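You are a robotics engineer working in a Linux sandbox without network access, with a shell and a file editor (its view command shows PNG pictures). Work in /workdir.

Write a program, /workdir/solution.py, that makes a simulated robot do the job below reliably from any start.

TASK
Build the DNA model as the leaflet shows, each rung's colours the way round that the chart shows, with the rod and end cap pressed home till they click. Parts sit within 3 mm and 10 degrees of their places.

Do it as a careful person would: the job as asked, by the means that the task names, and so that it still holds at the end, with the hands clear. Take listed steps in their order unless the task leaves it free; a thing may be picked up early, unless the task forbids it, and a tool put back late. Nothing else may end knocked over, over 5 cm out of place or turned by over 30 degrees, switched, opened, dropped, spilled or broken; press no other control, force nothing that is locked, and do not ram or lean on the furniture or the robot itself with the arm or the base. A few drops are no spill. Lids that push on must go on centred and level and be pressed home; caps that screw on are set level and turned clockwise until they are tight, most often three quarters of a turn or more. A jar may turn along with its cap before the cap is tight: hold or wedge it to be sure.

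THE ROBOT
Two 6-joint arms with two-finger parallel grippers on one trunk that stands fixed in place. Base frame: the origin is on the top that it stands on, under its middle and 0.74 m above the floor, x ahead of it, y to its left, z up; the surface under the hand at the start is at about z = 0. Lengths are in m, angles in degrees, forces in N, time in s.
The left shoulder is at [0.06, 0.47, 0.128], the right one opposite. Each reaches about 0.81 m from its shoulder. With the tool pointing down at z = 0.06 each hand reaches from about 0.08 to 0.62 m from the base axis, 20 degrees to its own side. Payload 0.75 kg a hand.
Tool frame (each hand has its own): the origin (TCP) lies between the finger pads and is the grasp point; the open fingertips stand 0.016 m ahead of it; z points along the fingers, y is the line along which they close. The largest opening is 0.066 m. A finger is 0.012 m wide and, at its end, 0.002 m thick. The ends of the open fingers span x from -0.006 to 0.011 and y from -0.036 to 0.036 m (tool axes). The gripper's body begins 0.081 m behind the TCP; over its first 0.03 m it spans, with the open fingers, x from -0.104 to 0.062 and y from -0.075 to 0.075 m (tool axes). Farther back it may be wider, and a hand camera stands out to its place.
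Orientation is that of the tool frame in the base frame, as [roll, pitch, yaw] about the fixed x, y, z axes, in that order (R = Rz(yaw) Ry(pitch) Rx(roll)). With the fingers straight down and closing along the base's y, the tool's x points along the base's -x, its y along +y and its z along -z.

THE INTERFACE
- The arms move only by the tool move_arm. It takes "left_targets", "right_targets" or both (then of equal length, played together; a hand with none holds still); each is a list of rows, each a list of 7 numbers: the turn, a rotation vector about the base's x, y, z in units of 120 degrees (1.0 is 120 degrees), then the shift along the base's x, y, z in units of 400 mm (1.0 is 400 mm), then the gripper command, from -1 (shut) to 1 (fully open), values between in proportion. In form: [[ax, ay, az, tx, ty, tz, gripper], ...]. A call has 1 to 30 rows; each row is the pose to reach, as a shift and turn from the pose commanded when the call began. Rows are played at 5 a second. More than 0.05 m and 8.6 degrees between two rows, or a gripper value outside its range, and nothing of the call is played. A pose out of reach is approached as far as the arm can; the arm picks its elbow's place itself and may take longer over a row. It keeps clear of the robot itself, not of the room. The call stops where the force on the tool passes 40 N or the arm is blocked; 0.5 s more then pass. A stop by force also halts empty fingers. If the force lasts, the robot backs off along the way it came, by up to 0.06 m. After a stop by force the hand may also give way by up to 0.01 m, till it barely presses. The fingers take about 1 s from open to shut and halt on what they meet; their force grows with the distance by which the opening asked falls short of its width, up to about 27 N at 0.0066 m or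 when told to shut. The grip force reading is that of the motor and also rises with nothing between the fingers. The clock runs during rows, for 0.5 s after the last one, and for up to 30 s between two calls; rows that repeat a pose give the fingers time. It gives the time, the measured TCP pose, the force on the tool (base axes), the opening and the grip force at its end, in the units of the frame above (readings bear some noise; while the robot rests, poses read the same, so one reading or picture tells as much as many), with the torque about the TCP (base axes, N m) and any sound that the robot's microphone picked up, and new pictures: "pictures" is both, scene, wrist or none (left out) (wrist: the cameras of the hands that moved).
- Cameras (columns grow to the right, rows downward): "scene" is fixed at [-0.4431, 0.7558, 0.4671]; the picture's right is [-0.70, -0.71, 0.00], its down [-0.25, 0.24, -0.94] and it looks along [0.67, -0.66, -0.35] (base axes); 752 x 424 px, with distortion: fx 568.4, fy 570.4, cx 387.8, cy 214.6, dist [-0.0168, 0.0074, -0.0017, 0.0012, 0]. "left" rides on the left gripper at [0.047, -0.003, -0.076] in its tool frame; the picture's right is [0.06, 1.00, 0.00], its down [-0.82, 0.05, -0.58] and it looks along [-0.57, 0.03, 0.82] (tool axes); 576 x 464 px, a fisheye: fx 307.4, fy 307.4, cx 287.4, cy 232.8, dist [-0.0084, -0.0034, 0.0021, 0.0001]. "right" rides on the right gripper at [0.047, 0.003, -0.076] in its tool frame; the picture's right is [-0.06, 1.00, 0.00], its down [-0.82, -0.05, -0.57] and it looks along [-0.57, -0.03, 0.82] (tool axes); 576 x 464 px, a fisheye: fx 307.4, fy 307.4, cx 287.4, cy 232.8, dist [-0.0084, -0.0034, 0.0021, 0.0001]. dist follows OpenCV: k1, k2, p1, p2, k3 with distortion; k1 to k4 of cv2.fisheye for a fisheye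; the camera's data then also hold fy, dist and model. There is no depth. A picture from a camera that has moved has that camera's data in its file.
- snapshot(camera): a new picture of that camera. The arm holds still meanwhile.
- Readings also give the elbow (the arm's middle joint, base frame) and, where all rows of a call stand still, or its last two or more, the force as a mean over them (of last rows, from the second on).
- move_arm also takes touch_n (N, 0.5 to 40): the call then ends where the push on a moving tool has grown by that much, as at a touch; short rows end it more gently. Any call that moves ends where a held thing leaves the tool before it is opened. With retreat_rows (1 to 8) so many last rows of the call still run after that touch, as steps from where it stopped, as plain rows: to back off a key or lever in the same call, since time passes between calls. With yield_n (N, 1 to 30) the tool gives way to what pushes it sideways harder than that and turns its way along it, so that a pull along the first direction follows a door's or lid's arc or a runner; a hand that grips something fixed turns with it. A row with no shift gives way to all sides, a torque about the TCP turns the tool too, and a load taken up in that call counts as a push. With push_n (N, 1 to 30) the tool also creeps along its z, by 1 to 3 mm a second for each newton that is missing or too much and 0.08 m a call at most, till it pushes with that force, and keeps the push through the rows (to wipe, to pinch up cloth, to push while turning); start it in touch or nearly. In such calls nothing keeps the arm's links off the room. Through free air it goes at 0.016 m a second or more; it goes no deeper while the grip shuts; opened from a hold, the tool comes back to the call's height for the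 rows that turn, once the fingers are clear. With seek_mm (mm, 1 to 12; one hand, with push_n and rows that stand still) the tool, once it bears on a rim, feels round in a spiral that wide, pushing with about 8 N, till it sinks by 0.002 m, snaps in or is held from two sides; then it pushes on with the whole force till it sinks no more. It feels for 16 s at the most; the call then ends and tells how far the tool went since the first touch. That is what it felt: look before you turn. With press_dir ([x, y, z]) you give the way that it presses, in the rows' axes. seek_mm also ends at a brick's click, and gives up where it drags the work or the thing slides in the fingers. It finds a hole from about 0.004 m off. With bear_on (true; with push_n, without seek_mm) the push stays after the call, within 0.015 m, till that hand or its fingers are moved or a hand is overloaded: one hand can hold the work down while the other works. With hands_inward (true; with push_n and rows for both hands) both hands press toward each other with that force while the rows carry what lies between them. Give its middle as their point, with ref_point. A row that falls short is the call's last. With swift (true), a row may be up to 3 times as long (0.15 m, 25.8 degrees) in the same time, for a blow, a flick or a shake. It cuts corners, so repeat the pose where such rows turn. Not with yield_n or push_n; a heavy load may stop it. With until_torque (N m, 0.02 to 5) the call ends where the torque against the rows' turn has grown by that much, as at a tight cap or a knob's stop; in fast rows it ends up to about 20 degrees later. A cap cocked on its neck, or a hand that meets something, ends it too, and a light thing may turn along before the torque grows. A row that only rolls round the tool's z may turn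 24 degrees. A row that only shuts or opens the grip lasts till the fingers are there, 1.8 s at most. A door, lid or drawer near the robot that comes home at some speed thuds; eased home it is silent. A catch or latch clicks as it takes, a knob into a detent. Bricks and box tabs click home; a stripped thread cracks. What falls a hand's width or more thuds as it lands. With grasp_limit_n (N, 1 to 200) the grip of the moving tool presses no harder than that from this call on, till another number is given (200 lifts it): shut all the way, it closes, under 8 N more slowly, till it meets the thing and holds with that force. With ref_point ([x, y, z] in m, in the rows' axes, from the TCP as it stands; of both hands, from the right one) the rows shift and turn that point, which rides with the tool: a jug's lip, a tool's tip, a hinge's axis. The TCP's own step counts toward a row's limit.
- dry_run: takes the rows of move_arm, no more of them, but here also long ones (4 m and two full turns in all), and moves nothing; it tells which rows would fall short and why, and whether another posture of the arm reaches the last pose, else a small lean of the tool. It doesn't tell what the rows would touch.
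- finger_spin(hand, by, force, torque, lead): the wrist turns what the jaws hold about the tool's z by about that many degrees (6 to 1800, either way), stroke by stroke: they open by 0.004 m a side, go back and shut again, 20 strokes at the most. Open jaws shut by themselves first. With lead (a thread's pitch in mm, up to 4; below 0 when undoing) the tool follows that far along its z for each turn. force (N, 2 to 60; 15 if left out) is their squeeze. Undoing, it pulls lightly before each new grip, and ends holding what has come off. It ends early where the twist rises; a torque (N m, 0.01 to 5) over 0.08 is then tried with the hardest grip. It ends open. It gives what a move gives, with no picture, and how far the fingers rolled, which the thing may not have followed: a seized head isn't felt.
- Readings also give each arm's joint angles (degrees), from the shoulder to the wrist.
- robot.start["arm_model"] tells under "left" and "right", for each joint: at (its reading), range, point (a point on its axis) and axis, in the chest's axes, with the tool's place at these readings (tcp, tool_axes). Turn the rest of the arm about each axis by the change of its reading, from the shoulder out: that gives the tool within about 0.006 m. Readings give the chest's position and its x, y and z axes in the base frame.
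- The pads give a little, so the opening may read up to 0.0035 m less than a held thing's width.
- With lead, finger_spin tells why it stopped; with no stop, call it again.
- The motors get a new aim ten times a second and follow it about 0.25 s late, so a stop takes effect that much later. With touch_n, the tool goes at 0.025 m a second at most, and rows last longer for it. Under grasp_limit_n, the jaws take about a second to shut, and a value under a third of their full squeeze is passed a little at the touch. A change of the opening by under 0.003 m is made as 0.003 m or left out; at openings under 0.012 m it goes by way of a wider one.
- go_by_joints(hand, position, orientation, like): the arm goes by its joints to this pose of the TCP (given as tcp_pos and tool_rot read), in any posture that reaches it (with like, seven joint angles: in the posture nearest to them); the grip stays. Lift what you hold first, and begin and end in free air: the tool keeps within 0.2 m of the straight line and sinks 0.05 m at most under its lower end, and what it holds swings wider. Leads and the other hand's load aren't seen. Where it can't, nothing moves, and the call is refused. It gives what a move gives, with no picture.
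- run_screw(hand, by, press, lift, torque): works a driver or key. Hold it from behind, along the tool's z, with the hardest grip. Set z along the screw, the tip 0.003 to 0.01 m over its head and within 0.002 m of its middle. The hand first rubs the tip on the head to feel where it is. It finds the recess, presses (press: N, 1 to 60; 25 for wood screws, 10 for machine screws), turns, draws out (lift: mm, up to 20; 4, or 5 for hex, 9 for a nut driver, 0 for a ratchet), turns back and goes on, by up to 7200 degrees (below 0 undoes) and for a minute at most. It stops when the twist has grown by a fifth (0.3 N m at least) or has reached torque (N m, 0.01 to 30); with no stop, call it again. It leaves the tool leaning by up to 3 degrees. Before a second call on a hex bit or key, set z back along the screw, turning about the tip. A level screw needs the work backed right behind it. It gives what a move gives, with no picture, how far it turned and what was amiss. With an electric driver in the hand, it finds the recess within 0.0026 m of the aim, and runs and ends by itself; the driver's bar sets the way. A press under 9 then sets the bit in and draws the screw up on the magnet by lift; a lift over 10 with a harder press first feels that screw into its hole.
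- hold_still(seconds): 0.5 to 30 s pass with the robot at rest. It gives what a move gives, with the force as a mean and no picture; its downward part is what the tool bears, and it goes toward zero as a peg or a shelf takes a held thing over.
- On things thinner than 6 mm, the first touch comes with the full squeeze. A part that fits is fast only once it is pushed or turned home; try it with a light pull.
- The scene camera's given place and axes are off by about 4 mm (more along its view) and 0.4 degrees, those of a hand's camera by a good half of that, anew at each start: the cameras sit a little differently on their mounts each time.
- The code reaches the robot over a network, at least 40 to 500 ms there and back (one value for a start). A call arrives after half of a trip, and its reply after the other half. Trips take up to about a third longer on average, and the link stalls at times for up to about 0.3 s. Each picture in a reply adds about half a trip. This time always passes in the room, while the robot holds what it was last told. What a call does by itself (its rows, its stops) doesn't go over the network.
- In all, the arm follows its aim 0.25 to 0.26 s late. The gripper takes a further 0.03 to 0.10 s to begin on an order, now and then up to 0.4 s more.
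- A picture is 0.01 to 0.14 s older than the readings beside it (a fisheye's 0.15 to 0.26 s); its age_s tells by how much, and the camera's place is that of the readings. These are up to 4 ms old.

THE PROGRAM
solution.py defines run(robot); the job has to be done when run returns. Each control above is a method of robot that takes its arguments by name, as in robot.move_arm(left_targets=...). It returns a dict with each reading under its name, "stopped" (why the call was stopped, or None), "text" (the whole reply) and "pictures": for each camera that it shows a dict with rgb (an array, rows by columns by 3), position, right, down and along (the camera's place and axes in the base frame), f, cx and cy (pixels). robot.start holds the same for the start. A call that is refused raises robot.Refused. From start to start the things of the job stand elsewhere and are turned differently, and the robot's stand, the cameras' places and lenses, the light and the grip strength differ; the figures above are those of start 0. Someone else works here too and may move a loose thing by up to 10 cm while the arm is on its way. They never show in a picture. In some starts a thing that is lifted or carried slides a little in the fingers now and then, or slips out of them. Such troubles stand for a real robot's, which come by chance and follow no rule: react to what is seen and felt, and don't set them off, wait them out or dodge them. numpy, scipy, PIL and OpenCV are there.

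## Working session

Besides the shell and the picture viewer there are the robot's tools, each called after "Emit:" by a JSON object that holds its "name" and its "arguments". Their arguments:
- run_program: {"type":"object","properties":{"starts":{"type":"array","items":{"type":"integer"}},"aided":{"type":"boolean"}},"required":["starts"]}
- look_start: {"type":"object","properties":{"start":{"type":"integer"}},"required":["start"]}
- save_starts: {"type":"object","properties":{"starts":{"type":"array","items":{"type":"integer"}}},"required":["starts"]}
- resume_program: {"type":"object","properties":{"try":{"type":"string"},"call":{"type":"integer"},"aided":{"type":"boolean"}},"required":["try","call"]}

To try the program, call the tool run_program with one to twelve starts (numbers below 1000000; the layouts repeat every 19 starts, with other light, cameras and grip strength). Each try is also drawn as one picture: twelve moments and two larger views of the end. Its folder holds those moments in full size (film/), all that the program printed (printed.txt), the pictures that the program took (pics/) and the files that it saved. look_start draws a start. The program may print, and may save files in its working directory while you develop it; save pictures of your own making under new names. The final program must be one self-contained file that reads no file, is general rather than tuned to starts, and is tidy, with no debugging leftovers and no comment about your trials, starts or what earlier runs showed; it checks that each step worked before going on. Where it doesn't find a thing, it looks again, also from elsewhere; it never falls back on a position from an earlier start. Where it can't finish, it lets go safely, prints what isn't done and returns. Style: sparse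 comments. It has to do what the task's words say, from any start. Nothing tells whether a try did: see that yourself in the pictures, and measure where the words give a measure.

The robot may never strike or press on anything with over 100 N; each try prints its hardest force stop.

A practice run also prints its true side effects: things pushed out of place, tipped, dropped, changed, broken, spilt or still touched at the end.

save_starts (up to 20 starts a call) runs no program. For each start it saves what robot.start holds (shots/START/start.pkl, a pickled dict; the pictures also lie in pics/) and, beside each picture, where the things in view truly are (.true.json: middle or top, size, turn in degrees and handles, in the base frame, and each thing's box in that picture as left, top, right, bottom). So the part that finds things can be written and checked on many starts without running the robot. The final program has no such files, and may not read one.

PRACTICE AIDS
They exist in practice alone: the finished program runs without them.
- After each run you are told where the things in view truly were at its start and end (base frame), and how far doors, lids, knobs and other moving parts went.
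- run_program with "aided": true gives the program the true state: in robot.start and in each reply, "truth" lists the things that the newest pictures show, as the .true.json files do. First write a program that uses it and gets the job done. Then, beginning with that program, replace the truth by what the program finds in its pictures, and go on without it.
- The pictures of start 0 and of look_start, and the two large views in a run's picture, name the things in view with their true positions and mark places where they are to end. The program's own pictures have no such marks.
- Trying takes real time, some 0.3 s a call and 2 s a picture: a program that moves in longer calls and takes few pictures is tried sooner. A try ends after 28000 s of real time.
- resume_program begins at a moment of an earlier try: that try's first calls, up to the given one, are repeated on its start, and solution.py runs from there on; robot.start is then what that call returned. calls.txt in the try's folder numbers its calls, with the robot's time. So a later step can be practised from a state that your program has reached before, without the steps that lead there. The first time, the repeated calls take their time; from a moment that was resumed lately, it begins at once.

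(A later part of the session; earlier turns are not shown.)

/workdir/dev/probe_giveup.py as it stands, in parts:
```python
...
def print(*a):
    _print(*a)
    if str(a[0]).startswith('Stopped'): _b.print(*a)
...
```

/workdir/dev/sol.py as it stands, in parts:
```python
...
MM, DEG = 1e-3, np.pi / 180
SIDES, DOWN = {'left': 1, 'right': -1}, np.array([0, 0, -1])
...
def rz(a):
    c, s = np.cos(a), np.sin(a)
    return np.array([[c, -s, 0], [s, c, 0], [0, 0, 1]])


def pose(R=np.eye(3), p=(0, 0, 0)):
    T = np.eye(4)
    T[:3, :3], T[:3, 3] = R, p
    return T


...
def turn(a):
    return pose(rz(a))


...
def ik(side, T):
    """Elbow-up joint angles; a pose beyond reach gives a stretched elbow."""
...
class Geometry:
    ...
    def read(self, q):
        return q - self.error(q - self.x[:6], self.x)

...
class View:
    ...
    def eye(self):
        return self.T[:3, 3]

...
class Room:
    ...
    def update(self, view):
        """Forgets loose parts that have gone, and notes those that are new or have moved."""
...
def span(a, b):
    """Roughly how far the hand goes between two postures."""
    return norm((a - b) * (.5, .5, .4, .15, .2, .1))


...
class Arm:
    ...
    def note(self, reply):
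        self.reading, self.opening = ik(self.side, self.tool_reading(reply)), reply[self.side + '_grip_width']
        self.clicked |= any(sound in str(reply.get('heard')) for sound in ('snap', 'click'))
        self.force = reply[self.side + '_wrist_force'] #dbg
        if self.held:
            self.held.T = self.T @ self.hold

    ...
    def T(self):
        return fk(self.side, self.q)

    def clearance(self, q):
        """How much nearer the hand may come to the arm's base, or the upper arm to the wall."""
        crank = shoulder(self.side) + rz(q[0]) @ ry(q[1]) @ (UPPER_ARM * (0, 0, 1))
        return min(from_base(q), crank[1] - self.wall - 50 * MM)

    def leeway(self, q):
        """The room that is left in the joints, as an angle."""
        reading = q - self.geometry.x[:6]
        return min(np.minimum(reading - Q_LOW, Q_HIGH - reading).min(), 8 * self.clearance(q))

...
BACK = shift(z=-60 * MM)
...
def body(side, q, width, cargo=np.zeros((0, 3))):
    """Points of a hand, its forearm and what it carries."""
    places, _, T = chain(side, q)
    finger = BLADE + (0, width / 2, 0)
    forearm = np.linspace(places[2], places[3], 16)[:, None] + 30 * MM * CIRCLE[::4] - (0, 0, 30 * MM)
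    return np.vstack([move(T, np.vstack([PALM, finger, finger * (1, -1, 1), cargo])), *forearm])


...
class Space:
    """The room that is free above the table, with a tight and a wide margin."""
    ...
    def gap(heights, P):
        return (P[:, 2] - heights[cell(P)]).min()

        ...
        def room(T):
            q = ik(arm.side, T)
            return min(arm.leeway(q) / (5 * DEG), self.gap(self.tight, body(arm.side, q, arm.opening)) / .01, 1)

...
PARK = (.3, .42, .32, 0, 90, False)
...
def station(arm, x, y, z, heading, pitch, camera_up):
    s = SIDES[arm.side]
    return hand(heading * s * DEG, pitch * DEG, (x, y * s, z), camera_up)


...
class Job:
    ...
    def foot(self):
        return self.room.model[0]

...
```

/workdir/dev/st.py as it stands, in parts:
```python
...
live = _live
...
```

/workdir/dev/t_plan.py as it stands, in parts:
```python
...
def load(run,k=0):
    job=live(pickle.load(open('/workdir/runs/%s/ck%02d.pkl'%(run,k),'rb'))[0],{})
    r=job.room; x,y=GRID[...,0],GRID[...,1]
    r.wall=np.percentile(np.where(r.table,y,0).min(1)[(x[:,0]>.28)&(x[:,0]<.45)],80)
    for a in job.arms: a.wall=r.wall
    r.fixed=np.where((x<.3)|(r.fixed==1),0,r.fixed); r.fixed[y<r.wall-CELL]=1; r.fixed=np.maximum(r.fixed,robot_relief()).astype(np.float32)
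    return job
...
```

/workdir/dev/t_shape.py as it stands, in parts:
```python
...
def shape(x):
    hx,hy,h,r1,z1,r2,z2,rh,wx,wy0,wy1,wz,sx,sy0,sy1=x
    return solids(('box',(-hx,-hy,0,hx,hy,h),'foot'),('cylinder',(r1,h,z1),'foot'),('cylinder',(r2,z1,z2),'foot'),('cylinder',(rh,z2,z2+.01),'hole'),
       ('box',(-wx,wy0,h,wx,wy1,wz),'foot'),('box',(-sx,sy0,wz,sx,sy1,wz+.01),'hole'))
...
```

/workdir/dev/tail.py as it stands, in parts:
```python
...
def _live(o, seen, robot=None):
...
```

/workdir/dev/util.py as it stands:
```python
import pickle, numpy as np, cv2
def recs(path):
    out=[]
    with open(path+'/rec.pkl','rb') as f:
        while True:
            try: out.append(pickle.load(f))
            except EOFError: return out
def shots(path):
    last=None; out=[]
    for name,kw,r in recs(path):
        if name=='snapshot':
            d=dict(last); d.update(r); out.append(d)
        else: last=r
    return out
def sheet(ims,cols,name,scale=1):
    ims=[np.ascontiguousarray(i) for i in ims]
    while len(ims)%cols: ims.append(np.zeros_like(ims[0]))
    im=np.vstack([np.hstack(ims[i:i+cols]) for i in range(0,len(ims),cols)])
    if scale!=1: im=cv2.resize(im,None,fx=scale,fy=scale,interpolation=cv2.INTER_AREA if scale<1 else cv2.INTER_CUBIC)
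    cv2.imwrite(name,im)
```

View /workdir/pics/q106.png

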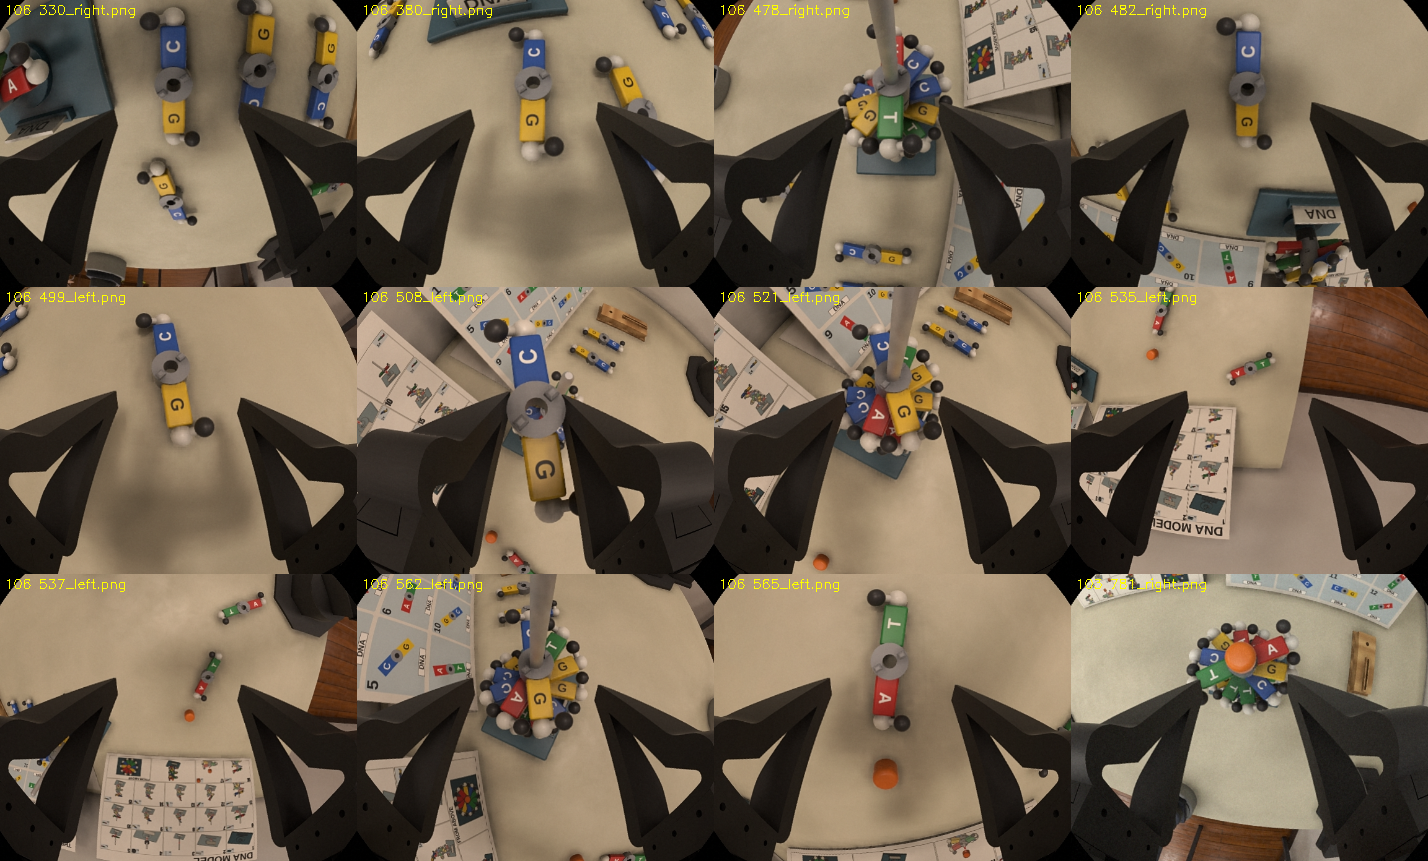

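Emit:
{"name": "run_program", "arguments": {"starts": [106,109,103,102], "aided": true}}

```text
start 106: the program ran to its end; ended at 753 s after 420 calls; force stops 0; side effects: none; picture: runs/047_start106/film.png
truly, at the start (base frame, m): model foot middle [0.44, -0.051, 0.017], turned -84.0 degrees; black spacer middle [0.255, 0.352, 0.01], turned -116.0 degrees; red and green rung middle [0.244, -0.268, 0.012], turned -163.0 degrees; red and green rung middle [0.143, 0.295, 0.012], turned 118.0 degrees; yellow and blue rung middle [0.222, -0.04, 0.012], turned 27.0 degrees; yellow and blue rung middle [0.448, 0.11, 0.012], turned -8.0 degrees; yellow and blue rung middle [0.431, -0.32, 0.012], turned 4.0 degrees; red and green rung middle [0.227, 0.086, 0.012], turned -105.0 degrees; yellow and blue rung middle [0.416, -0.182, 0.012], turned 179.0 degrees; red and green rung middle [0.434, 0.432, 0.012], turned -65.0 degrees; red and green rung middle [0.302, 0.237, 0.012], turned -22.0 degrees; yellow and blue rung middle [0.278, -0.174, 0.012], turned 13.0 degrees; yellow and blue rung middle [0.429, -0.247, 0.012], turned -1.0 degrees; red and green rung middle [0.274, -0.422, 0.012], turned -77.0 degrees; name plate middle [0.386, -0.43, 0.043], turned 15.0 degrees; centre rod middle [0.456, -0.411, 0.13], turned -75.0 degrees
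truly, at the end (base frame, m): model foot middle [0.44, -0.051, 0.017], turned -84.0 degrees; black spacer middle [0.44, -0.051, 0.04], turned -119.0 degrees; red and green rung middle [0.44, -0.051, 0.073], turned 133.0 degrees; red and green rung middle [0.143, 0.295, 0.012], turned 118.0 degrees; yellow and blue rung middle [0.44, -0.051, 0.089], turned -10.0 degrees; yellow and blue rung middle [0.44, -0.051, 0.121], turned -117.0 degrees; yellow and blue rung middle [0.431, -0.32, 0.012], turned 4.0 degrees; red and green rung middle [0.44, -0.051, 0.057], turned -82.0 degrees; yellow and blue rung middle [0.44, -0.051, 0.105], turned -153.0 degrees; red and green rung middle [0.434, 0.432, 0.012], turned -65.0 degrees; red and green rung middle [0.302, 0.237, 0.012], turned -22.0 degrees; yellow and blue rung middle [0.44, -0.051, 0.153], turned 137.0 degrees; yellow and blue rung middle [0.429, -0.247, 0.012], turned -1.0 degrees; red and green rung middle [0.44, -0.051, 0.137], turned 100.0 degrees; name plate middle [0.394, -0.055, 0.028], turned 96.0 degrees; centre rod middle [0.44, -0.051, 0.134], turned -9.0 degrees
9 steps; ['413:yellow:a pose is out of reach', '414:yellow:no clear way', '415:yellow:no clear way', '416:yellow:no clear way', '417:yellow:no clear way', '418:yellow:no clear way', '419:yellow:no clear way', '420:yellow:no clear way']

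start 109: the program ran to its end; ended at 1134 s after 599 calls; force stops 0; side effects: none; picture: runs/047_start109/film.png
truly, at the start (base frame, m): model foot middle [0.234, 0.02, 0.017], turned -90.0 degrees; black spacer middle [0.259, 0.504, 0.01], turned -61.0 degrees; red and green rung middle [0.244, -0.258, 0.012], turned 106.0 degrees; red and green rung middle [0.374, 0.315, 0.012], turned 1.0 degrees; yellow and blue rung middle [0.142, 0.249, 0.012], turned -23.0 degrees; yellow and blue rung middle [0.366, 0.168, 0.012], turned -174.0 degrees; yellow and blue rung middle [0.363, -0.295, 0.012], turned 1.0 degrees; red and green rung middle [0.199, 0.154, 0.012], turned -171.0 degrees; yellow and blue rung middle [0.366, -0.069, 0.012], turned -65.0 degrees; red and green rung middle [0.224, 0.374, 0.012], turned 85.0 degrees; red and green rung middle [0.3, 0.244, 0.012], turned 6.0 degrees; yellow and blue rung middle [0.199, -0.119, 0.012], turned -22.0 degrees; yellow and blue rung middle [0.382, -0.193, 0.012], turned -19.0 degrees; red and green rung middle [0.098, -0.307, 0.012], turned -70.0 degrees; name plate middle [0.304, -0.395, 0.043], turned 1.0 degrees; centre rod middle [0.377, -0.393, 0.13], turned -89.0 degrees
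truly, at the end (base frame, m): model foot middle [0.234, 0.02, 0.017], turned -90.0 degrees; black spacer middle [0.234, 0.02, 0.04], turned -127.0 degrees; red and green rung middle [0.234, 0.02, 0.233], turned -54.0 degrees; red and green rung middle [0.234, 0.02, 0.185], turned 17.0 degrees; yellow and blue rung middle [0.234, 0.02, 0.121], turned -127.0 degrees; yellow and blue rung middle [0.234, 0.02, 0.105], turned -163.0 degrees; yellow and blue rung middle [0.234, 0.02, 0.217], turned -90.0 degrees; red and green rung middle [0.234, 0.02, 0.057], turned -92.0 degrees; yellow and blue rung middle [0.234, 0.02, 0.201], turned 53.0 degrees; red and green rung middle [0.234, 0.02, 0.169], turned -18.0 degrees; red and green rung middle [0.234, 0.02, 0.137], turned 90.0 degrees; yellow and blue rung middle [0.234, 0.02, 0.089], turned -19.0 degrees; yellow and blue rung middle [0.234, 0.02, 0.153], turned 126.0 degrees; red and green rung middle [0.234, 0.02, 0.073], turned 124.0 degrees; name plate middle [0.188, 0.02, 0.028], turned -90.0 degrees; end cap middle [0.234, 0.02, 0.254], turned 178.0 degrees
16 steps;

start 103: the program ran to its end; ended at 1112 s after 648 calls; force stops 0; side effects: none; picture: runs/047_start103/film.png
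truly, at the start (base frame, m): model foot middle [0.333, -0.13, 0.017], turned -92.0 degrees; black spacer middle [0.338, 0.345, 0.01], turned 111.0 degrees; red and green rung middle [0.108, -0.185, 0.012], turned 97.0 degrees; red and green rung middle [0.428, 0.333, 0.012], turned -75.0 degrees; yellow and blue rung middle [0.22, 0.196, 0.012], turned 0.0 degrees; yellow and blue rung middle [0.406, 0.058, 0.012], turned -150.0 degrees; yellow and blue rung middle [0.404, -0.499, 0.012], turned 127.0 degrees; red and green rung middle [0.269, 0.098, 0.012], turned -9.0 degrees; yellow and blue rung middle [0.474, -0.135, 0.012], turned -107.0 degrees; red and green rung middle [0.117, 0.285, 0.012], turned 17.0 degrees; red and green rung middle [0.358, 0.205, 0.012], turned 20.0 degrees; yellow and blue rung middle [0.178, -0.051, 0.012], turned -90.0 degrees; yellow and blue rung middle [0.454, -0.254, 0.012], turned -2.0 degrees; red and green rung middle [0.245, -0.343, 0.012], turned -108.0 degrees; name plate middle [0.389, -0.387, 0.043], turned 1.0 degrees; centre rod middle [0.462, -0.386, 0.13], turned -89.0 degrees
truly, at the end (base frame, m): model foot middle [0.333, -0.13, 0.017], turned -92.0 degrees; black spacer middle [0.332, -0.13, 0.04], turned 52.0 degrees; red and green rung middle [0.332, -0.13, 0.057], turned -92.0 degrees; red and green rung middle [0.332, -0.13, 0.233], turned -56.0 degrees; yellow and blue rung middle [0.332, -0.13, 0.217], turned -92.0 degrees; yellow and blue rung middle [0.332, -0.13, 0.089], turned -20.0 degrees; yellow and blue rung middle [0.332, -0.13, 0.105], turned -164.0 degrees; red and green rung middle [0.332, -0.13, 0.073], turned 124.0 degrees; yellow and blue rung middle [0.332, -0.131, 0.153], turned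 124.0 degrees; red and green rung middle [0.333, -0.13, 0.185], turned 16.0 degrees; red and green rung middle [0.333, -0.13, 0.169], turned -20.0 degrees; yellow and blue rung middle [0.333, -0.13, 0.121], turned -127.0 degrees; yellow and blue rung middle [0.333, -0.13, 0.201], turned 52.0 degrees; red and green rung middle [0.333, -0.131, 0.137], turned 88.0 degrees; name plate middle [0.286, -0.128, 0.028], turned 88.0 degrees; centre rod middle [0.333, -0.13, 0.134], turned -47.0 degrees
16 steps;

start 102: the program ran to its end; ended at 1052 s after 670 calls; force stops 0; side effects: none; picture: runs/047_start102/film.png
truly, at the start (base frame, m): model foot middle [0.249, -0.059, 0.017], turned -87.0 degrees; black spacer middle [0.169, 0.081, 0.01], turned 42.0 degrees; red and green rung middle [0.213, -0.412, 0.012], turned 80.0 degrees; red and green rung middle [0.421, 0.259, 0.012], turned -4.0 degrees; yellow and blue rung middle [0.153, 0.17, 0.012], turned 6.0 degrees; yellow and blue rung middle [0.457, 0.088, 0.012], turned 135.0 degrees; yellow and blue rung middle [0.348, -0.357, 0.012], turned 0.0 degrees; red and green rung middle [0.312, 0.079, 0.012], turned 7.0 degrees; yellow and blue rung middle [0.423, -0.196, 0.012], turned -177.0 degrees; red and green rung middle [0.305, 0.466, 0.012], turned 9.0 degrees; red and green rung middle [0.185, 0.287, 0.012], turned -175.0 degrees; yellow and blue rung middle [0.288, -0.232, 0.012], turned -122.0 degrees; yellow and blue rung middle [0.429, -0.059, 0.012], turned 48.0 degrees; red and green rung middle [0.441, -0.288, 0.012], turned -1.0 degrees; name plate middle [0.369, -0.441, 0.043], turned 0.0 degrees; centre rod middle [0.442, -0.44, 0.13], turned -90.0 degrees
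truly, at the end (base frame, m): model foot middle [0.249, -0.06, 0.017], turned -87.0 degrees; black spacer middle [0.249, -0.06, 0.04], turned 56.0 degrees; red and green rung middle [0.249, -0.059, 0.233], turned -51.0 degrees; red and green rung middle [0.249, -0.059, 0.169], turned -17.0 degrees; yellow and blue rung middle [0.249, -0.059, 0.089], turned -16.0 degrees; yellow and blue rung middle [0.249, -0.06, 0.217], turned -88.0 degrees; yellow and blue rung middle [0.249, -0.059, 0.105], turned -159.0 degrees; red and green rung middle [0.249, -0.059, 0.185], turned 20.0 degrees; yellow and blue rung middle [0.249, -0.059, 0.201], turned 56.0 degrees; red and green rung middle [0.249, -0.06, 0.073], turned 128.0 degrees; red and green rung middle [0.249, -0.06, 0.057], turned -88.0 degrees; yellow and blue rung middle [0.249, -0.059, 0.121], turned -123.0 degrees; yellow and blue rung middle [0.249, -0.06, 0.153], turned 127.0 degrees; red and green rung middle [0.249, -0.059, 0.137], turned 92.0 degrees; name plate middle [0.204, -0.061, 0.028], turned 92.0 degrees; end cap middle [0.249, -0.06, 0.254], turned -123.0 degrees
16 steps; ['107:spacer:it is not in sight']
```

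```bash
cd /workdir; tail -75 runs/047_start106/log.txt | cut -c1-260; ls runs/047_start106 | tail -30 | tr '\n' ' '
```

```text
   glide left 4 [ 0.3  1.  -2.8] 0.43 [ 6.4 -8.2  3.4] [ 0.27 -0.87  0.33  0.13 -0.1  -0.08]
   glide left 12 [ 0.1  0.  -1.1] 0.21 [ 5.9 -9.2  2.9] [ 0.27 -0.81  0.28 -0.13 -0.02  0.2 ]
   glide left 6 [ 0.  -0.5 -0.2] 0.22 [ 7.  -8.4  3.5] [ 0.27 -0.76  0.14 -0.13  0.03  0.2 ]
   glide left 4 [-0.5 -0.2  0.4] 0.31 [ 6.2 -7.9  2.7] [ 0.26 -0.77  0.1  -0.13  0.1   0.2 ]
   glide left 12 [-0.5  0.7 -1.8] 0.32 [ 5.9 -8.2  3. ] [ 0.15 -1.45  1.75  0.23 -1.1   0.03]
   SINK yellow [ 0.5 -0.7  1.8]
   glide left 49 [ 0.1  0.1 -1.8] 0.32 [ 5.2 -5.   0.7] [-0.27 -0.86  0.33 -0.02 -0.1   0.1 ]
   glide left 51 [ 0.1 -0.   1.9] 0.43 [-1.7  2.7  3.7] [-0.27  0.77  0.33 -0.13 -0.1   0.13]
   glide left 8 [-0.4  0.9 -1.8] 0.6 [-1.3  1.   5.8] [-0.29  0.96  0.27  0.17  0.35 -0.35]
   SINK yellow [ 0.4 -0.9  1.8]
   glide left 60 [-0.8  1.7 -0.7] 0.54 [ 3.8 -6.8  0.9] [ 0.27 -0.8   0.33 -0.13  0.1   0.2 ]
   411 fit foot share 0.60 195 [-0.1 -0.4 -0.8  0.  -0.   3.3]
   411 fit yellow share 0.78 0 [ 0.  -0.1  0.2 -0.   0.1  5.5]
   THERE yellow 0.249 0.281
   CHECK yellow [ 0.  -0.1  0.2 -0.   0.1  5.5] False
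   glide left 42 [-0.4 -2.5  4.1] 1.68 [-3.3  6.7 -0.3] [-0.27  0.84 -0.33  0.13  0.1  -0.2 ]
time: 740.7
left_tcp_pos: [0.4329, -0.0351, 0.1596]
left_tool_rot: [-174.4, -39.5, -62.1]
left_wrist_force: [-2.8, 5.6, -1.0]
left_moment: [0.17, -0.12, -0.19]
left_grip_width: 0.0505
left_gripper_force: 0.1
left_joint angles: [53.6, 30.4, 0.0, 68.1, -0.2, 41.7, 173.6]
left_elbow: [0.1798, 0.3071, 0.3571]
left hand out of reach, approached as far as the arm can: row 1 (row 1: joint 6 at its end (1 is at the shoulder); short by 0.005 m and 1.0 degrees)
right_tcp_pos: [0.2978, -0.4103, 0.3242]
right_tool_rot: [176.8, 0.2, -178.1]
right_wrist_force: [0.9, 0.6, -0.2]
right_moment: [0.0, -0.02, 0.01]
right_grip_width: 0.0499
right_gripper_force: 0.1
right_joint angles: [11.6, -19.3, 0.0, 91.3, 3.3, 107.3, 10.6]
right_elbow: [0.0182, -0.479, 0.431]
left joints allow a turn about the tool's z of: [350.0, 0.0]
chest position: [-0.0, 0.0, 0.1281]
chest axes: [[1.0, 0.0, 0.0], [0.0, 1.0, 0.0], [0.0, 0.0, 1.0]]
  TROUBLE yellow a pose is out of reach
TRUE foot [0.44, -0.051] -84 | nam:z11,a180,t0,d46 bla:z30,a325,t0,d0 red:z46,a2,t0,d0 red:z62,a217,t0,d0 yel:z78,a74,t0,d0 yel:z94,a291,t0,d0 yel:z110,a327,t0,d0 cen:z12,a75,t0,d0 red:z126,a184,t0,d0 yel:z142,a221,t0,d0
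   no way with margin 0.015 0 3
   no way with margin 0.005 0 3
   no way with margin 0.005 0 3
  TROUBLE yellow no clear way
TRUE foot [0.44, -0.051] -84 | nam:z11,a180,t0,d46 bla:z30,a325,t0,d0 red:z46,a2,t0,d0 red:z62,a217,t0,d0 yel:z78,a74,t0,d0 yel:z94,a291,t0,d0 yel:z110,a327,t0,d0 cen:z12,a75,t0,d0 red:z126,a184,t0,d0 yel:z142,a221,t0,d0
   no way with margin 0.015 0 3
   no way with margin 0.005 0 3
   no way with margin 0.005 0 3
  TROUBLE yellow no clear way
TRUE foot [0.44, -0.051] -84 | nam:z11,a180,t0,d46 bla:z30,a325,t0,d0 red:z46,a2,t0,d0 red:z62,a217,t0,d0 yel:z78,a74,t0,d0 yel:z94,a291,t0,d0 yel:z110,a327,t0,d0 cen:z12,a75,t0,d0 red:z126,a184,t0,d0 yel:z142,a221,t0,d0
   no way with margin 0.015 0 2
   no way with margin 0.005 0 2
   no way with margin 0.005 0 2
  TROUBLE yellow no clear way
TRUE foot [0.44, -0.051] -84 | nam:z11,a180,t0,d46 bla:z30,a325,t0,d0 red:z46,a2,t0,d0 red:z62,a217,t0,d0 yel:z78,a74,t0,d0 yel:z94,a291,t0,d0 yel:z110,a327,t0,d0 cen:z12,a75,t0,d0 red:z126,a184,t0,d0 yel:z142,a221,t0,d0
   no way with margin 0.015 0 3
   no way with margin 0.005 0 3
   no way with margin 0.005 0 3
  TROUBLE yellow no clear way
TRUE foot [0.44, -0.051] -84 | nam:z11,a180,t0,d46 bla:z30,a325,t0,d0 red:z46,a2,t0,d0 red:z62,a217,t0,d0 yel:z78,a74,t0,d0 yel:z94,a291,t0,d0 yel:z110,a327,t0,d0 cen:z12,a75,t0,d0 red:z126,a184,t0,d0 yel:z142,a221,t0,d0
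   no way with margin 0.015 0 3
   no way with margin 0.005 0 3
   no way with margin 0.005 0 3
  TROUBLE yellow no clear way
TRUE foot [0.44, -0.051] -84 | nam:z11,a180,t0,d46 bla:z30,a325,t0,d0 red:z46,a2,t0,d0 red:z62,a217,t0,d0 yel:z78,a74,t0,d0 yel:z94,a291,t0,d0 yel:z110,a327,t0,d0 cen:z12,a75,t0,d0 red:z126,a184,t0,d0 yel:z142,a221,t0,d0
   no way with margin 0.015 0 2
   no way with margin 0.005 0 2
   no way with margin 0.005 0 2
  TROUBLE yellow no clear way
TRUE foot [0.44, -0.051] -84 | nam:z11,a180,t0,d46 bla:z30,a325,t0,d0 red:z46,a2,t0,d0 red:z62,a217,t0,d0 yel:z78,a74,t0,d0 yel:z94,a291,t0,d0 yel:z110,a327,t0,d0 cen:z12,a75,t0,d0 red:z126,a184,t0,d0 yel:z142,a221,t0,d0
   no way with margin 0.015 0 2
   no way with margin 0.005 0 2
   no way with margin 0.005 0 2
  TROUBLE yellow no clear way
TRUE foot [0.44, -0.051] -84 | nam:z11,a180,t0,d46 bla:z30,a325,t0,d0 red:z46,a2,t0,d0 red:z62,a217,t0,d0 yel:z78,a74,t0,d0 yel:z94,a291,t0,d0 yel:z110,a327,t0,d0 cen:z12,a75,t0,d0 red:z126,a184,t0,d0 yel:z142,a221,t0,d0
END foot [0.44, -0.051] -84 | nam:z11,a180,t0,d46 bla:z30,a325,t0,d0 red:z46,a2,t0,d0 red:z62,a217,t0,d0 yel:z78,a74,t0,d0 yel:z94,a291,t0,d0 yel:z110,a327,t0,d0 cen:z12,a75,t0,d0 red:z126,a184,t0,d0 yel:z142,a221,t0,d0
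st105_v.pkl st123_v.pkl st131_v.pkl st146_v.pkl st151_v.pkl st168_v.pkl st176_v.pkl st190_v.pkl st193_v.pkl st210_v.pkl st219_v.pkl st233_v.pkl st237_v.pkl st245_v.pkl st258_v.pkl st261_v.pkl st277_v.pkl st285_v.pkl st299_v.pkl st303_v.pkl st321_v.pkl st330_v.pkl st343_v.pkl st347_v.pkl st356_v.pkl st369_v.pkl st373_v.pkl st389_v.pkl st398_v.pkl st411_v.pkl 
```

```bash
cd /workdir; grep -v "glide\|press" runs/047_start102/log.txt | head -70 | cut -c1-260
```

```text
wall -0.644
locate foot 1.06
  ways [0.4, 0.6357243319268636, 0.9001386962552012]
locate holder 0.89
  ways [0.4, 0.7973640856672158, 0.686411149825784]
calibration 107 0.240757912128534
TRUE foot [0.249, -0.059] -87 | 
STEP 0 plate after call 50 t 89
  plan plate ends 15 merit 13
  move plate right (0, 112, (22, 0, 24)) [ 0.37  -0.439  0.026] [ 0.205 -0.062  0.011] True
   52 fit holder share 0.74 178 [ 0.7 -0.9  0.4 -0.1 -0.1 -0.7]
   opening 0.0018 [ 0.3 -0.8  1.2  0.1 -0.2 -0.6]
   61 fit foot share 0.92 208 [-1.8  0.9  0.6  0.1 -0.1 -0.4]
   61 fit plate share 0.80 24 [-0.6 -0.5  0.4 -0.1  0.3 -0. ]
   HOLD plate True [ 0.9 -0.4  1.3  0.1  0.1 -0.1]
   SINK plate [1.  0.2 1.1]
   SINK plate [0.9 0.1 1.4]
   72 fit foot share 0.71 194 [ 1.6  0.1  1.1 -0.  -0.   0.1]
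   72 fit plate share 0.98 0 [ 0.   0.4 -0.7  1.1 -1.  -0.3]
   72 fit plate share 0.96 0 [ 0.   0.7 -0.7  1.7 -1.  -0.3]
   72 fit plate share 1.00 0 [ 0.1  0.2 -0.7  0.8 -1.  -0.2]
   THERE plate 0.158 0.169
   CHECK plate [ 0.1  0.2 -0.7  0.8 -1.  -0.2] False
TRUE foot [0.249, -0.059] -87 | nam:z11,a179,t0,d45
STEP 1 rod after call 72 t 128
  plan rod ends 15 merit 20
  move rod right (0, 44, (0, 0, 42)) [ 0.444 -0.44   0.008] [ 0.252 -0.06   0.013] True
   74 fit holder share 0.61 105 [-3.2 -1.5  0.   0.  -0.   1. ]
   opening 0.0088 [-0.  -1.2  1.2 -0.1  0.2 -0.1]
   82 fit foot share 0.98 56 [ 0.9 -1.  -0.8 -0.   0.   0.4]
   82 fit rod share 0.74 35 [ 0.4 -0.1  0.   0.6  0.1  0. ]
   HOLD rod True [-0.3 -0.5  0.9 -0.4  0.3 -0.4]
   SINK rod [ 1.2 -0.2  1.3]
   SINK rod [ 1.3 -0.5  2.7]
   REPLY 95 {'heard': 'snap'}
   100 fit foot share 0.98 198 [-0.1  0.6 -1.6 -0.  -0.1 -0.3]
   100 fit rod share 0.65 0 [-0.2 -0.1 -1.8  0.1 -0.2 -0. ]
   THERE rod 0.156 0.178
   CHECK rod [-0.2 -0.1 -1.8  0.1 -0.2 -0. ] True
TRUE foot [0.249, -0.059] -87 | nam:z11,a179,t0,d45 cen:z12,a74,t0,d0
STEP 2 spacer after call 100 t 165
  plan spacer ends 15 merit 11
  move spacer left (24, 48, (0, 0, 12.5)) [0.171 0.08  0.   ] [ 0.252 -0.061  0.028] True
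   moved spacer [ 0.184  0.073 -0.   ] False
   105 fit spacer share 0.96 75 [ 0.1  0.  -0.2  0.   0.  -0. ]
   MARKS spacer [np.float64(0.75)]
   teeth 44 0.84 0.04
  plan spacer ends 15 merit 21
  move spacer left (0, 48, (0, 0, 12.5)) [ 0.184  0.073 -0.   ] [ 0.252 -0.061  0.028] True
  TROUBLE spacer it is not in sight
TRUE foot [0.249, -0.059] -87 | nam:z11,a179,t0,d45 cen:z12,a74,t0,d0
locate foot 0.96
  ways [0.4, 0.7122153209109731, 0.9033457249070632]
   new spacer [0.22  0.051 0.   ] True
  SEARCH [('cap', 0.48, 0.18), ('red', 0.19, 0.29), ('red', 0.22, -0.41), ('red', 0.3, 0.46), ('red', 0.31, 0.08), ('red', 0.42, 0.26), ('red', 0.44, -0.29), ('spacer', 0.22, 0.05), ('yellow', 0.15, 0.17), ('yellow', 0.29, -0.23), ('yellow', 0.35, -0.36), ('ye
   136 fit spacer share 0.00 0 [0. 0. 0. 0. 0. 0.]
   moved red [ 0.315  0.078 -0.   ] False
   139 fit spacer share 0.00 0 [0. 0. 0. 0. 0. 0.]
   141 fit spacer share 0.00 0 [0. 0. 0. 0. 0. 0.]
   143 fit spacer share 0.00 0 [0. 0. 0. 0. 0. 0.]
   settle spacer 0 0 [0.2217 0.0522 0.0089] 0.9 -0.49 [  0  41 169 162 130 134 112 124 180 127 130 132 130 156 162 169 133 136 114 124 157 127 124 130 131 133]
      joint [0.2215 0.0523 0.0092] 0
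  plan spacer ends 15 merit 5
  move spacer right (168, 48, (0, 0, 12.5)) [0.222 0.052 0.   ] [ 0.251 -0.061  0.03 ] True
   147 fit spacer share 0.74 58 [ 0.9 -1.6 -0.3  0.   0.  -0. ]
   MARKS spacer [np.float64(0.75)]
   teeth 46 0.34 0.17
  plan spacer ends 15 merit 11
  move spacer right (120, 48, (0, 0, 12.5)) [ 0.221  0.054 -0.   ] [ 0.251 -0.061  0.03 ] True
   149 fit spacer share 0.77 61 [-0.4  0.3 -0.3  0.   0.  -0. ]
```

```bash
cd /workdir; cat > dev/q.py <<'EOF'
import cv2,numpy as np,glob
fs=sorted(glob.glob('/workdir/runs/046_start106/film/*.png'))[5:11]
ims=[]
for f in fs:
    im=cv2.imread(f); h,w=im.shape[:2]; print(im.shape)
    im=cv2.resize(im[int(h*.1):int(h*.75),int(w*.35):int(w*.8)],(480,400),interpolation=cv2.INTER_CUBIC); cv2.putText(im,f.split('/')[-1],(4,14),0,.5,(0,255,255),1); ims.append(im)
cv2.imwrite('/workdir/pics/q106.png',np.vstack([np.hstack(ims[:3]),np.hstack(ims[3:])]))
EOF
python dev/q.py; cat runs/046_start106/pics/521_left.json | head -30
```

```text
(400, 640, 3)
(400, 640, 3)
(400, 640, 3)
(400, 640, 3)
(400, 640, 3)
(400, 640, 3)
{"position": [0.4111, 0.0027, 0.2847], "right": [-0.866, -0.5, -0.0101], "down": [-0.4953, 0.8603, -0.1203], "along": [0.0689, -0.0991, -0.9927], "f": 307.4, "cx": 287.4, "cy": 232.8, "fy": 307.4, "dist": [-0.0084, -0.0034, 0.0021, 0.0001], "model": "fisheye", "age_s": 0.187}
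```

View /workdir/pics/q106.png

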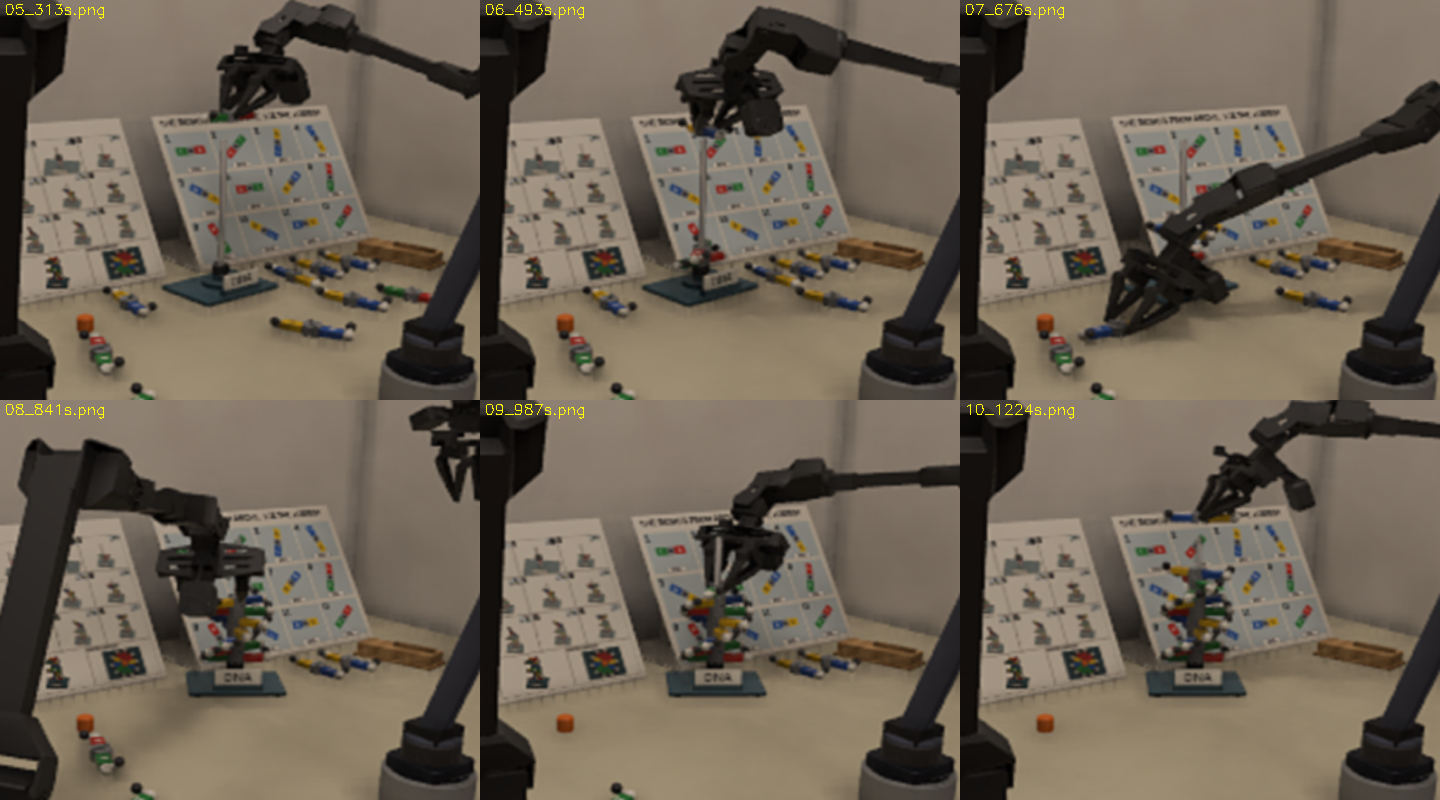

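```bash
cd /workdir; cat dev/st.py | head -40; cat > dev/q.py <<'EOF'
import pickle,sys,numpy as np,os
os.chdir('/tmp')
G={'__name__':'x'}
exec(open('/workdir/dev/sol.py').read()+open('/workdir/dev/tail.py').read(),G); globals().update({k:v for k,v in G.items() if k not in('print','__name__')})
s=pickle.load(open('/workdir/shots/0/start.pkl','rb'))
for side in SIDES: print([j['range'] for j in s['arm_model'][side]['joints']] if 'joints' in s['arm_model'][side] else s['arm_model'][side])
d,before,k,op=pickle.load(open('/workdir/runs/047_start106/st411_v.pkl','rb'))
job=_live(d,{})
arm,part,seat=job.placed
print(arm.side,(arm.geometry.x[:6]/DEG).round(1),arm.pinch.name)
due=job.foot.T@seat
for nm,T in(('due',due),('part',part.T),('8',due@turn(8*DEG))):
    for B in (np.eye(4),BACK):
        q=ik(arm.side,T@arm.pinch.T@B); print(nm,(q/DEG).round(1),(arm.geometry.read(q)/DEG).round(1),round(arm.leeway(q)/DEG,1))
EOF
python dev/q.py; grep "plan\|move " runs/047_start106/log.txt; grep -v "glide\|press" runs/045_start61/log.txt | tail -32 | cut -c1-200
```

```text
"""Loads a saved state with its view."""
import sys, pickle, glob, re
from util import *
exec(open('/workdir/dev/sol.py').read().split('def run(robot)')[0], globals())
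_t = open('/workdir/dev/tail.py').read()
exec(_t[_t.index('def _live'):_t.index('class _Stop')], globals())
np.set_printoptions(suppress=True, linewidth=200)
_R = {}
live = _live
def state(run, n):
    path = '/workdir/runs/' + run
    if run not in _R: _R.clear(); _R[run] = recs(path)
    R = _R[run]
    f = sorted(glob.glob(path + '/st%03d_*.pkl' % n))[0]
    d, before, k, opening = pickle.load(open(f, 'rb'))
    job = _live(d, {})
    m = re.search(r"RESUME, STATES = \d+, '(.*)'", open(path + '/solution.py').read()).group(1)
    off = pickle.load(open(m, 'rb'))[2] if m else 0
    arm = job.arms[k]
    r = R[n - off][2]
    return job, arm, View(r['pictures'][arm.side], arm.geometry, opening), r.get('truth')
def crop(v, P, half=45, S=4, gain=1):
    u, w = v.project(P)
    im = cv2.getRectSubPix(np.clip(v.rgb[:, :, ::-1] * gain, 0, 255).astype(np.uint8), (2 * half, 2 * half), (float(u), float(w)))
    return cv2.resize(im, None, fx=S, fy=S, interpolation=cv2.INTER_CUBIC)
{'at': [-0.27, -20.17, 0.0, 95.69, 0.01, 105.52, -0.41], 'range': [[-175.0, 175.0], [-104.0, 70.0], [0.0, 0.0], [2.0, 178.0], [-175.0, 175.0], [-105.0, 126.0], [-175.0, 175.0]], 'point': [[0.06, 0.47, -0.048], [0.06, 0.47, 0.0], [0.06, 0.47, 0.0], [0.0125, 0.4698, 0.3022], [0.2061, 0.4707, 0.3522], [0.3029, 0.4711, 0.3772], [0.301, 0.4711, 0.2725]], 'axis': [[0.0, 0.0, -1.0], [-0.0047, 1.0, 0.0], [0.0, 0.0, 0.0], [-0.0047, 1.0, 0.0], [-0.9682, -0.0045, -0.25], [-0.0046, 1.0, -0.0002], [0.0181, 0.0003, 0.9998]], 'slides': [False, False, False, False, False, False, False], 'tcp': [0.2994, 0.4711, 0.1775], 'tool_axes': [[-0.9998, 0.0017, 0.0174], [0.0017, 1.0, -0.0003], [-0.0174, -0.0003, -0.9998]]}
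{'at': [48.87, -4.86, 0.0, 79.8, 0.04, 106.18, 48.71], 'range': [[-175.0, 175.0], [-104.0, 70.0], [0.0, 0.0], [2.0, 178.0], [-175.0, 175.0], [-105.0, 126.0], [-175.0, 175.0]], 'point': [[0.06, -0.47, -0.048], [0.06, -0.47, 0.0], [0.06, -0.47, 0.0], [0.0823, -0.4444, 0.304], [0.2094, -0.299, 0.356], [0.2729, -0.2262, 0.3819], [0.2715, -0.2277, 0.2772]], 'axis': [[0.0, 0.0, 1.0], [-0.7532, 0.6578, 0.0], [0.0, 0.0, 0.0], [-0.7532, 0.6578, 0.0], [0.6352, 0.7273, 0.2598], [-0.7533, 0.6577, 0.0007], [-0.0134, -0.0143, -0.9998]], 'slides': [False, False, False, False, False, False, False], 'tcp': [0.2703, -0.2291, 0.1822], 'tool_axes': [[-0.9999, -0.0021, 0.0127], [-0.0023, 0.9999, -0.0143], [-0.0126, -0.0143, -0.9998]]}
left [ 0.1 -0.1 -0.1 -1.7 -1.7 -3.4] (169, 48, (0, 0, 12.5))
due [ -52.3   32.8   65.    -7.6   40.7 -168.7] [ -52.4   32.9   65.1   -6.    42.3 -165.3] 5.7
due [ -51.7   22.9   72.8   -7.9   42.9 -168.2] [ -51.8   22.9   72.9   -6.3   44.5 -164.8] 6.2
part [ -53.9   32.5   65.5   -0.4   39.9 -179.4] [ -53.9   32.6   65.6    1.3   41.5 -176. ] -5.0
part [ -53.8   22.5   73.4   -0.4   42.  -179.4] [ -53.9   22.6   73.5    1.3   43.6 -176. ] -5.0
8 [-54.6  32.6  65.3   2.9  40.1 175.7] [-54.6  32.7  65.4   4.6  41.8 179. ] -8.0
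8 [-54.8  22.6  73.1   3.   42.3 175.5] [-54.9  22.7  73.3   4.7  43.9 178.9] -7.9
  plan plate ends 15 merit 13
  move plate right (0, 112, (22, 0, 24)) [ 0.385 -0.434  0.026] [ 0.398 -0.06   0.011] True
  plan rod ends 15 merit 20
  move rod right (0, 44, (0, 0, 42)) [ 0.457 -0.417  0.008] [ 0.443 -0.056  0.014] True
  plan spacer ends 15 merit 14
  move spacer left (120, 70, (0, 0, 12.5)) [0.26  0.349 0.   ] [0.244 0.192 0.   ] False
  plan spacer ends 15 merit 14
  move spacer left (120, 70, (0, 0, 12.5)) [0.261 0.349 0.   ] [0.244 0.192 0.   ] False
  plan spacer ends 15 merit 19
  move spacer right (120, 48, (0, 0, 12.5)) [0.246 0.192 0.   ] [ 0.443 -0.056  0.031] True
  plan red ends 15 merit 16
  move red left (184, 75, (0, 0, 12.5)) [0.23  0.082 0.   ] [0.244 0.064 0.   ] False
  plan red ends 15 merit 22
  move red right (184, 48, (0, 0, 12.5)) [0.244 0.063 0.   ] [ 0.442 -0.056  0.047] True
  plan red ends 6 merit -3
  move red right (184, 75, (0, 0, 12.5)) [ 0.246 -0.271  0.   ] [ 0.052 -0.192  0.   ] False
  plan red ends 6 merit 2
  move red left (169, 48, (0, 0, 12.5)) [ 0.052 -0.192  0.   ] [ 0.444 -0.056  0.063] True
  plan yellow ends 15 merit 20
  move yellow right (4, 48, (0, 0, 12.5)) [ 0.225 -0.044  0.   ] [ 0.443 -0.056  0.078] True
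  plan yellow ends 15 merit 14
  move yellow right (184, 90, (0, 0, 12.5)) [ 0.418 -0.187  0.   ] [ 0.308 -0.096  0.   ] False
  plan yellow ends 15 merit 18
  move yellow right (176, 48, (0, 0, 12.5)) [ 0.308 -0.096  0.   ] [ 0.444 -0.056  0.094] True
  plan yellow ends 15 merit 13
  move yellow left (184, 90, (0, 0, 12.5)) [0.452 0.105 0.   ] [0.34  0.128 0.   ] False
  plan yellow ends 15 merit 21
  move yellow right (184, 48, (0, 0, 12.5)) [0.341 0.128 0.   ] [ 0.443 -0.056  0.11 ] True
  plan red ends 15 merit 14
  move red right (4, 48, (0, 0, 12.5)) [ 0.274 -0.426  0.   ] [ 0.443 -0.056  0.126] True
  plan yellow ends 7 merit -3
  move yellow right (184, 90, (0, 0, 12.5)) [ 0.28  -0.178  0.   ] [ 0.212 -0.192  0.   ] False
  plan yellow ends 7 merit 2
  move yellow left (169, 48, (0, 0, 12.5)) [ 0.212 -0.193  0.   ] [ 0.443 -0.056  0.142] True
   THERE spacer 0.162 0.179
   teeth 0 0.25 0.11
   CHECK spacer [ 0.2  0.2 -0.5  1.3  1.1  0. ] False
TRUE foot [0.421, 0.037] -100 | nam:z11,a180,t0,d46 bla:z30,a325,t0,d0 cen:z12,a106,t0,d0
STEP 3 red after call 148 t 239
  plan red ends 15 merit 17
  move red left (4, 48, (0, 0, 12.5)) [0.147 0.284 0.   ] [0.423 0.035 0.046] True
   151 fit red share 0.81 133 [-0.1 -0.2 -0.4 -0.   0.   0.1]
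   MARKS red [np.float64(0.8125), np.float64(1.0)]
   opening 0.0269 [ 0.9 -0.  -0.9  0.1 -0.2 -0.1]
   top [-2.5  -1.75] 0.59 0.33 49
  TROUBLE red it does not go in
locate foot 0.91
  ways [0.4, 0.7552910052910053, 0.8821243523316062]
  SEARCH [('cap', 0.33, 0.5), ('red', 0.2, -0.33), ('red', 0.29, -0.2), ('red', 0.3, 0.43), ('red', 0.39, 0.3), ('red', 0.4, 0.39), ('red', 0.42, 0.24), ('yellow', 0.22, 0.01), ('yellow', 0.32, -0.47)
  plan red ends 15 merit 7
  move red left (4, 48, (0, 0, 12.5)) [0.302 0.428 0.305] [0.276 0.16  0.   ] False
  plan red ends 15 merit 17
  move red right (184, 48, (0, 0, 12.5)) [0.276 0.16  0.   ] [0.423 0.036 0.046] True
   186 fit red share 0.76 132 [-0.9 -0.5  0.7 -0.   0.1 -0.6]
   MARKS red [np.float64(1.0), np.float64(0.875)]
   opening 0.0269 [ 1.1  0.7  0.1  0.1 -0.3  0.3]
   top [-0.25 -4.  ] 0.56 0.39 45
  TROUBLE red it does not go in
   no way with margin 0.015 2 0
   no way with margin 0.005 2 0
   no way with margin 0.005 2 0
  TROUBLE red no clear way
Stopped at the red rung: no clear way. Not fitted: red rung, red rung, yellow rung, yellow rung, yellow rung, red rung, yellow rung, red rung, red rung, yellow rung, yellow rung, red rung, cap.
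TRUE foot [0.421, 0.037] -100 | nam:z11,a180,t0,d46 cen:z12,a106,t0,d0 red:z289,a359,t1,d47
STEP 3 red after call 206 t 341
END foot [0.421, 0.037] -100 | nam:z11,a180,t0,d46 cen:z12,a106,t0,d0 red:z289,a359,t1,d47
```

```bash
cd /workdir; ls runs/045_start61/st*.pkl | tail -2; cat > dev/q.py <<'EOF'
from st import *
R=recs('/workdir/runs/045_start61')
d,before,k,op=pickle.load(open('/workdir/runs/045_start61/st186_v.pkl','rb'))
job=live(d,{}); room=job.room
for n in range(190,len(R)): print(n,R[n][0],R[n][2].get('right_tcp_pos'),R[n][2].get('right_grip_width'),R[n][2].get('left_tcp_pos'))
arm=job.arms[1]; arm.note(R[196][2])
place=station(arm,*PARK); sp=Space(room); print(room.wall)
for a in np.arange(0,360,15):
    T=pose(rz(a*DEG)@arm.T[:3,:3],place[:3,3]); q=ik('right',T)
    print(a,round(min(arm.leeway(q),.2)-.1*span(q,arm.q),3),round(arm.leeway(q)/DEG),round(sp.gap(sp.tight,body('right',q,.028)),3),round(arm.clearance(q),3))
EOF
cd dev; python q.py
```

```text
runs/045_start61/st151_v.pkl
runs/045_start61/st186_v.pkl
190 move_arm [0.2805, 0.1538, 0.0233] 0.0496 [0.3021, 0.4245, 0.3208]
191 move_arm [0.2801, 0.1547, 0.0234] 0.0269 [0.3021, 0.4246, 0.321]
192 move_arm [0.2796, 0.155, 0.1054] 0.0269 [0.3021, 0.4247, 0.3212]
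193 move_arm [0.2535, 0.1598, 0.3295] 0.0267 [0.302, 0.4249, 0.3215]
194 move_arm [0.4429, -0.0152, 0.3113] 0.0269 [0.302, 0.4249, 0.3217]
195 snapshot None None None
196 hold_still [0.4428, -0.0153, 0.3124] 0.0269 [0.302, 0.425, 0.3219]
197 move_arm [0.3205, 0.1314, 0.3228] 0.0267 [0.302, 0.4251, 0.322]
198 move_arm [0.2504, 0.1227, 0.0722] 0.0267 [0.302, 0.425, 0.3223]
199 move_arm [0.2511, 0.1244, 0.0539] 0.0267 [0.3019, 0.425, 0.3224]
200 move_arm [0.2492, 0.1229, 0.0355] 0.0267 [0.3019, 0.425, 0.3225]
201 move_arm [0.2497, 0.1228, 0.0291] 0.0267 [0.3019, 0.4251, 0.3225]
202 move_arm [0.2497, 0.1245, 0.025] 0.0267 [0.3019, 0.4251, 0.3226]
203 move_arm [0.2497, 0.1245, 0.0251] 0.0267 [0.3019, 0.4251, 0.3226]
204 move_arm [0.2498, 0.1244, 0.0251] 0.0498 [0.3019, 0.4251, 0.3227]
205 move_arm [0.2704, 0.0893, 0.0711] 0.0498 [0.3018, 0.4252, 0.3228]
206 move_arm [0.2956, -0.416, 0.3205] 0.0498 [0.302, 0.4253, 0.3228]
-0.5920000000000001
0 0.114 16 -0.649 0.111
15 0.076 9 -0.649 0.097
30 -0.04 2 -0.535 0.085
45 -0.147 -4 0.232 0.077
60 -0.241 -10 0.23 0.073
75 -0.319 -15 0.226 0.072
90 -0.374 -18 0.224 0.074
105 -0.398 -20 0.306 0.076
120 -0.388 -19 0.282 0.078
135 -0.345 -17 0.225 0.077
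150 -0.276 -12 0.228 0.072
165 -0.187 -7 0.231 0.062
180 -0.084 -1 0.233 0.047
195 0.029 6 0.234 0.028
210 -0.039 2 0.231 0.005
225 -0.237 -9 0.227 -0.019
240 -0.409 -18 0.224 -0.04
255 -0.493 -23 0.218 -0.05
270 -0.389 -17 0.214 -0.036
285 -0.12 -1 0.215 0.013
300 0.105 16 0.211 0.078
315 0.104 42 0.213 0.119
330 0.105 34 0.22 0.13
345 0.109 25 -0.535 0.124
```

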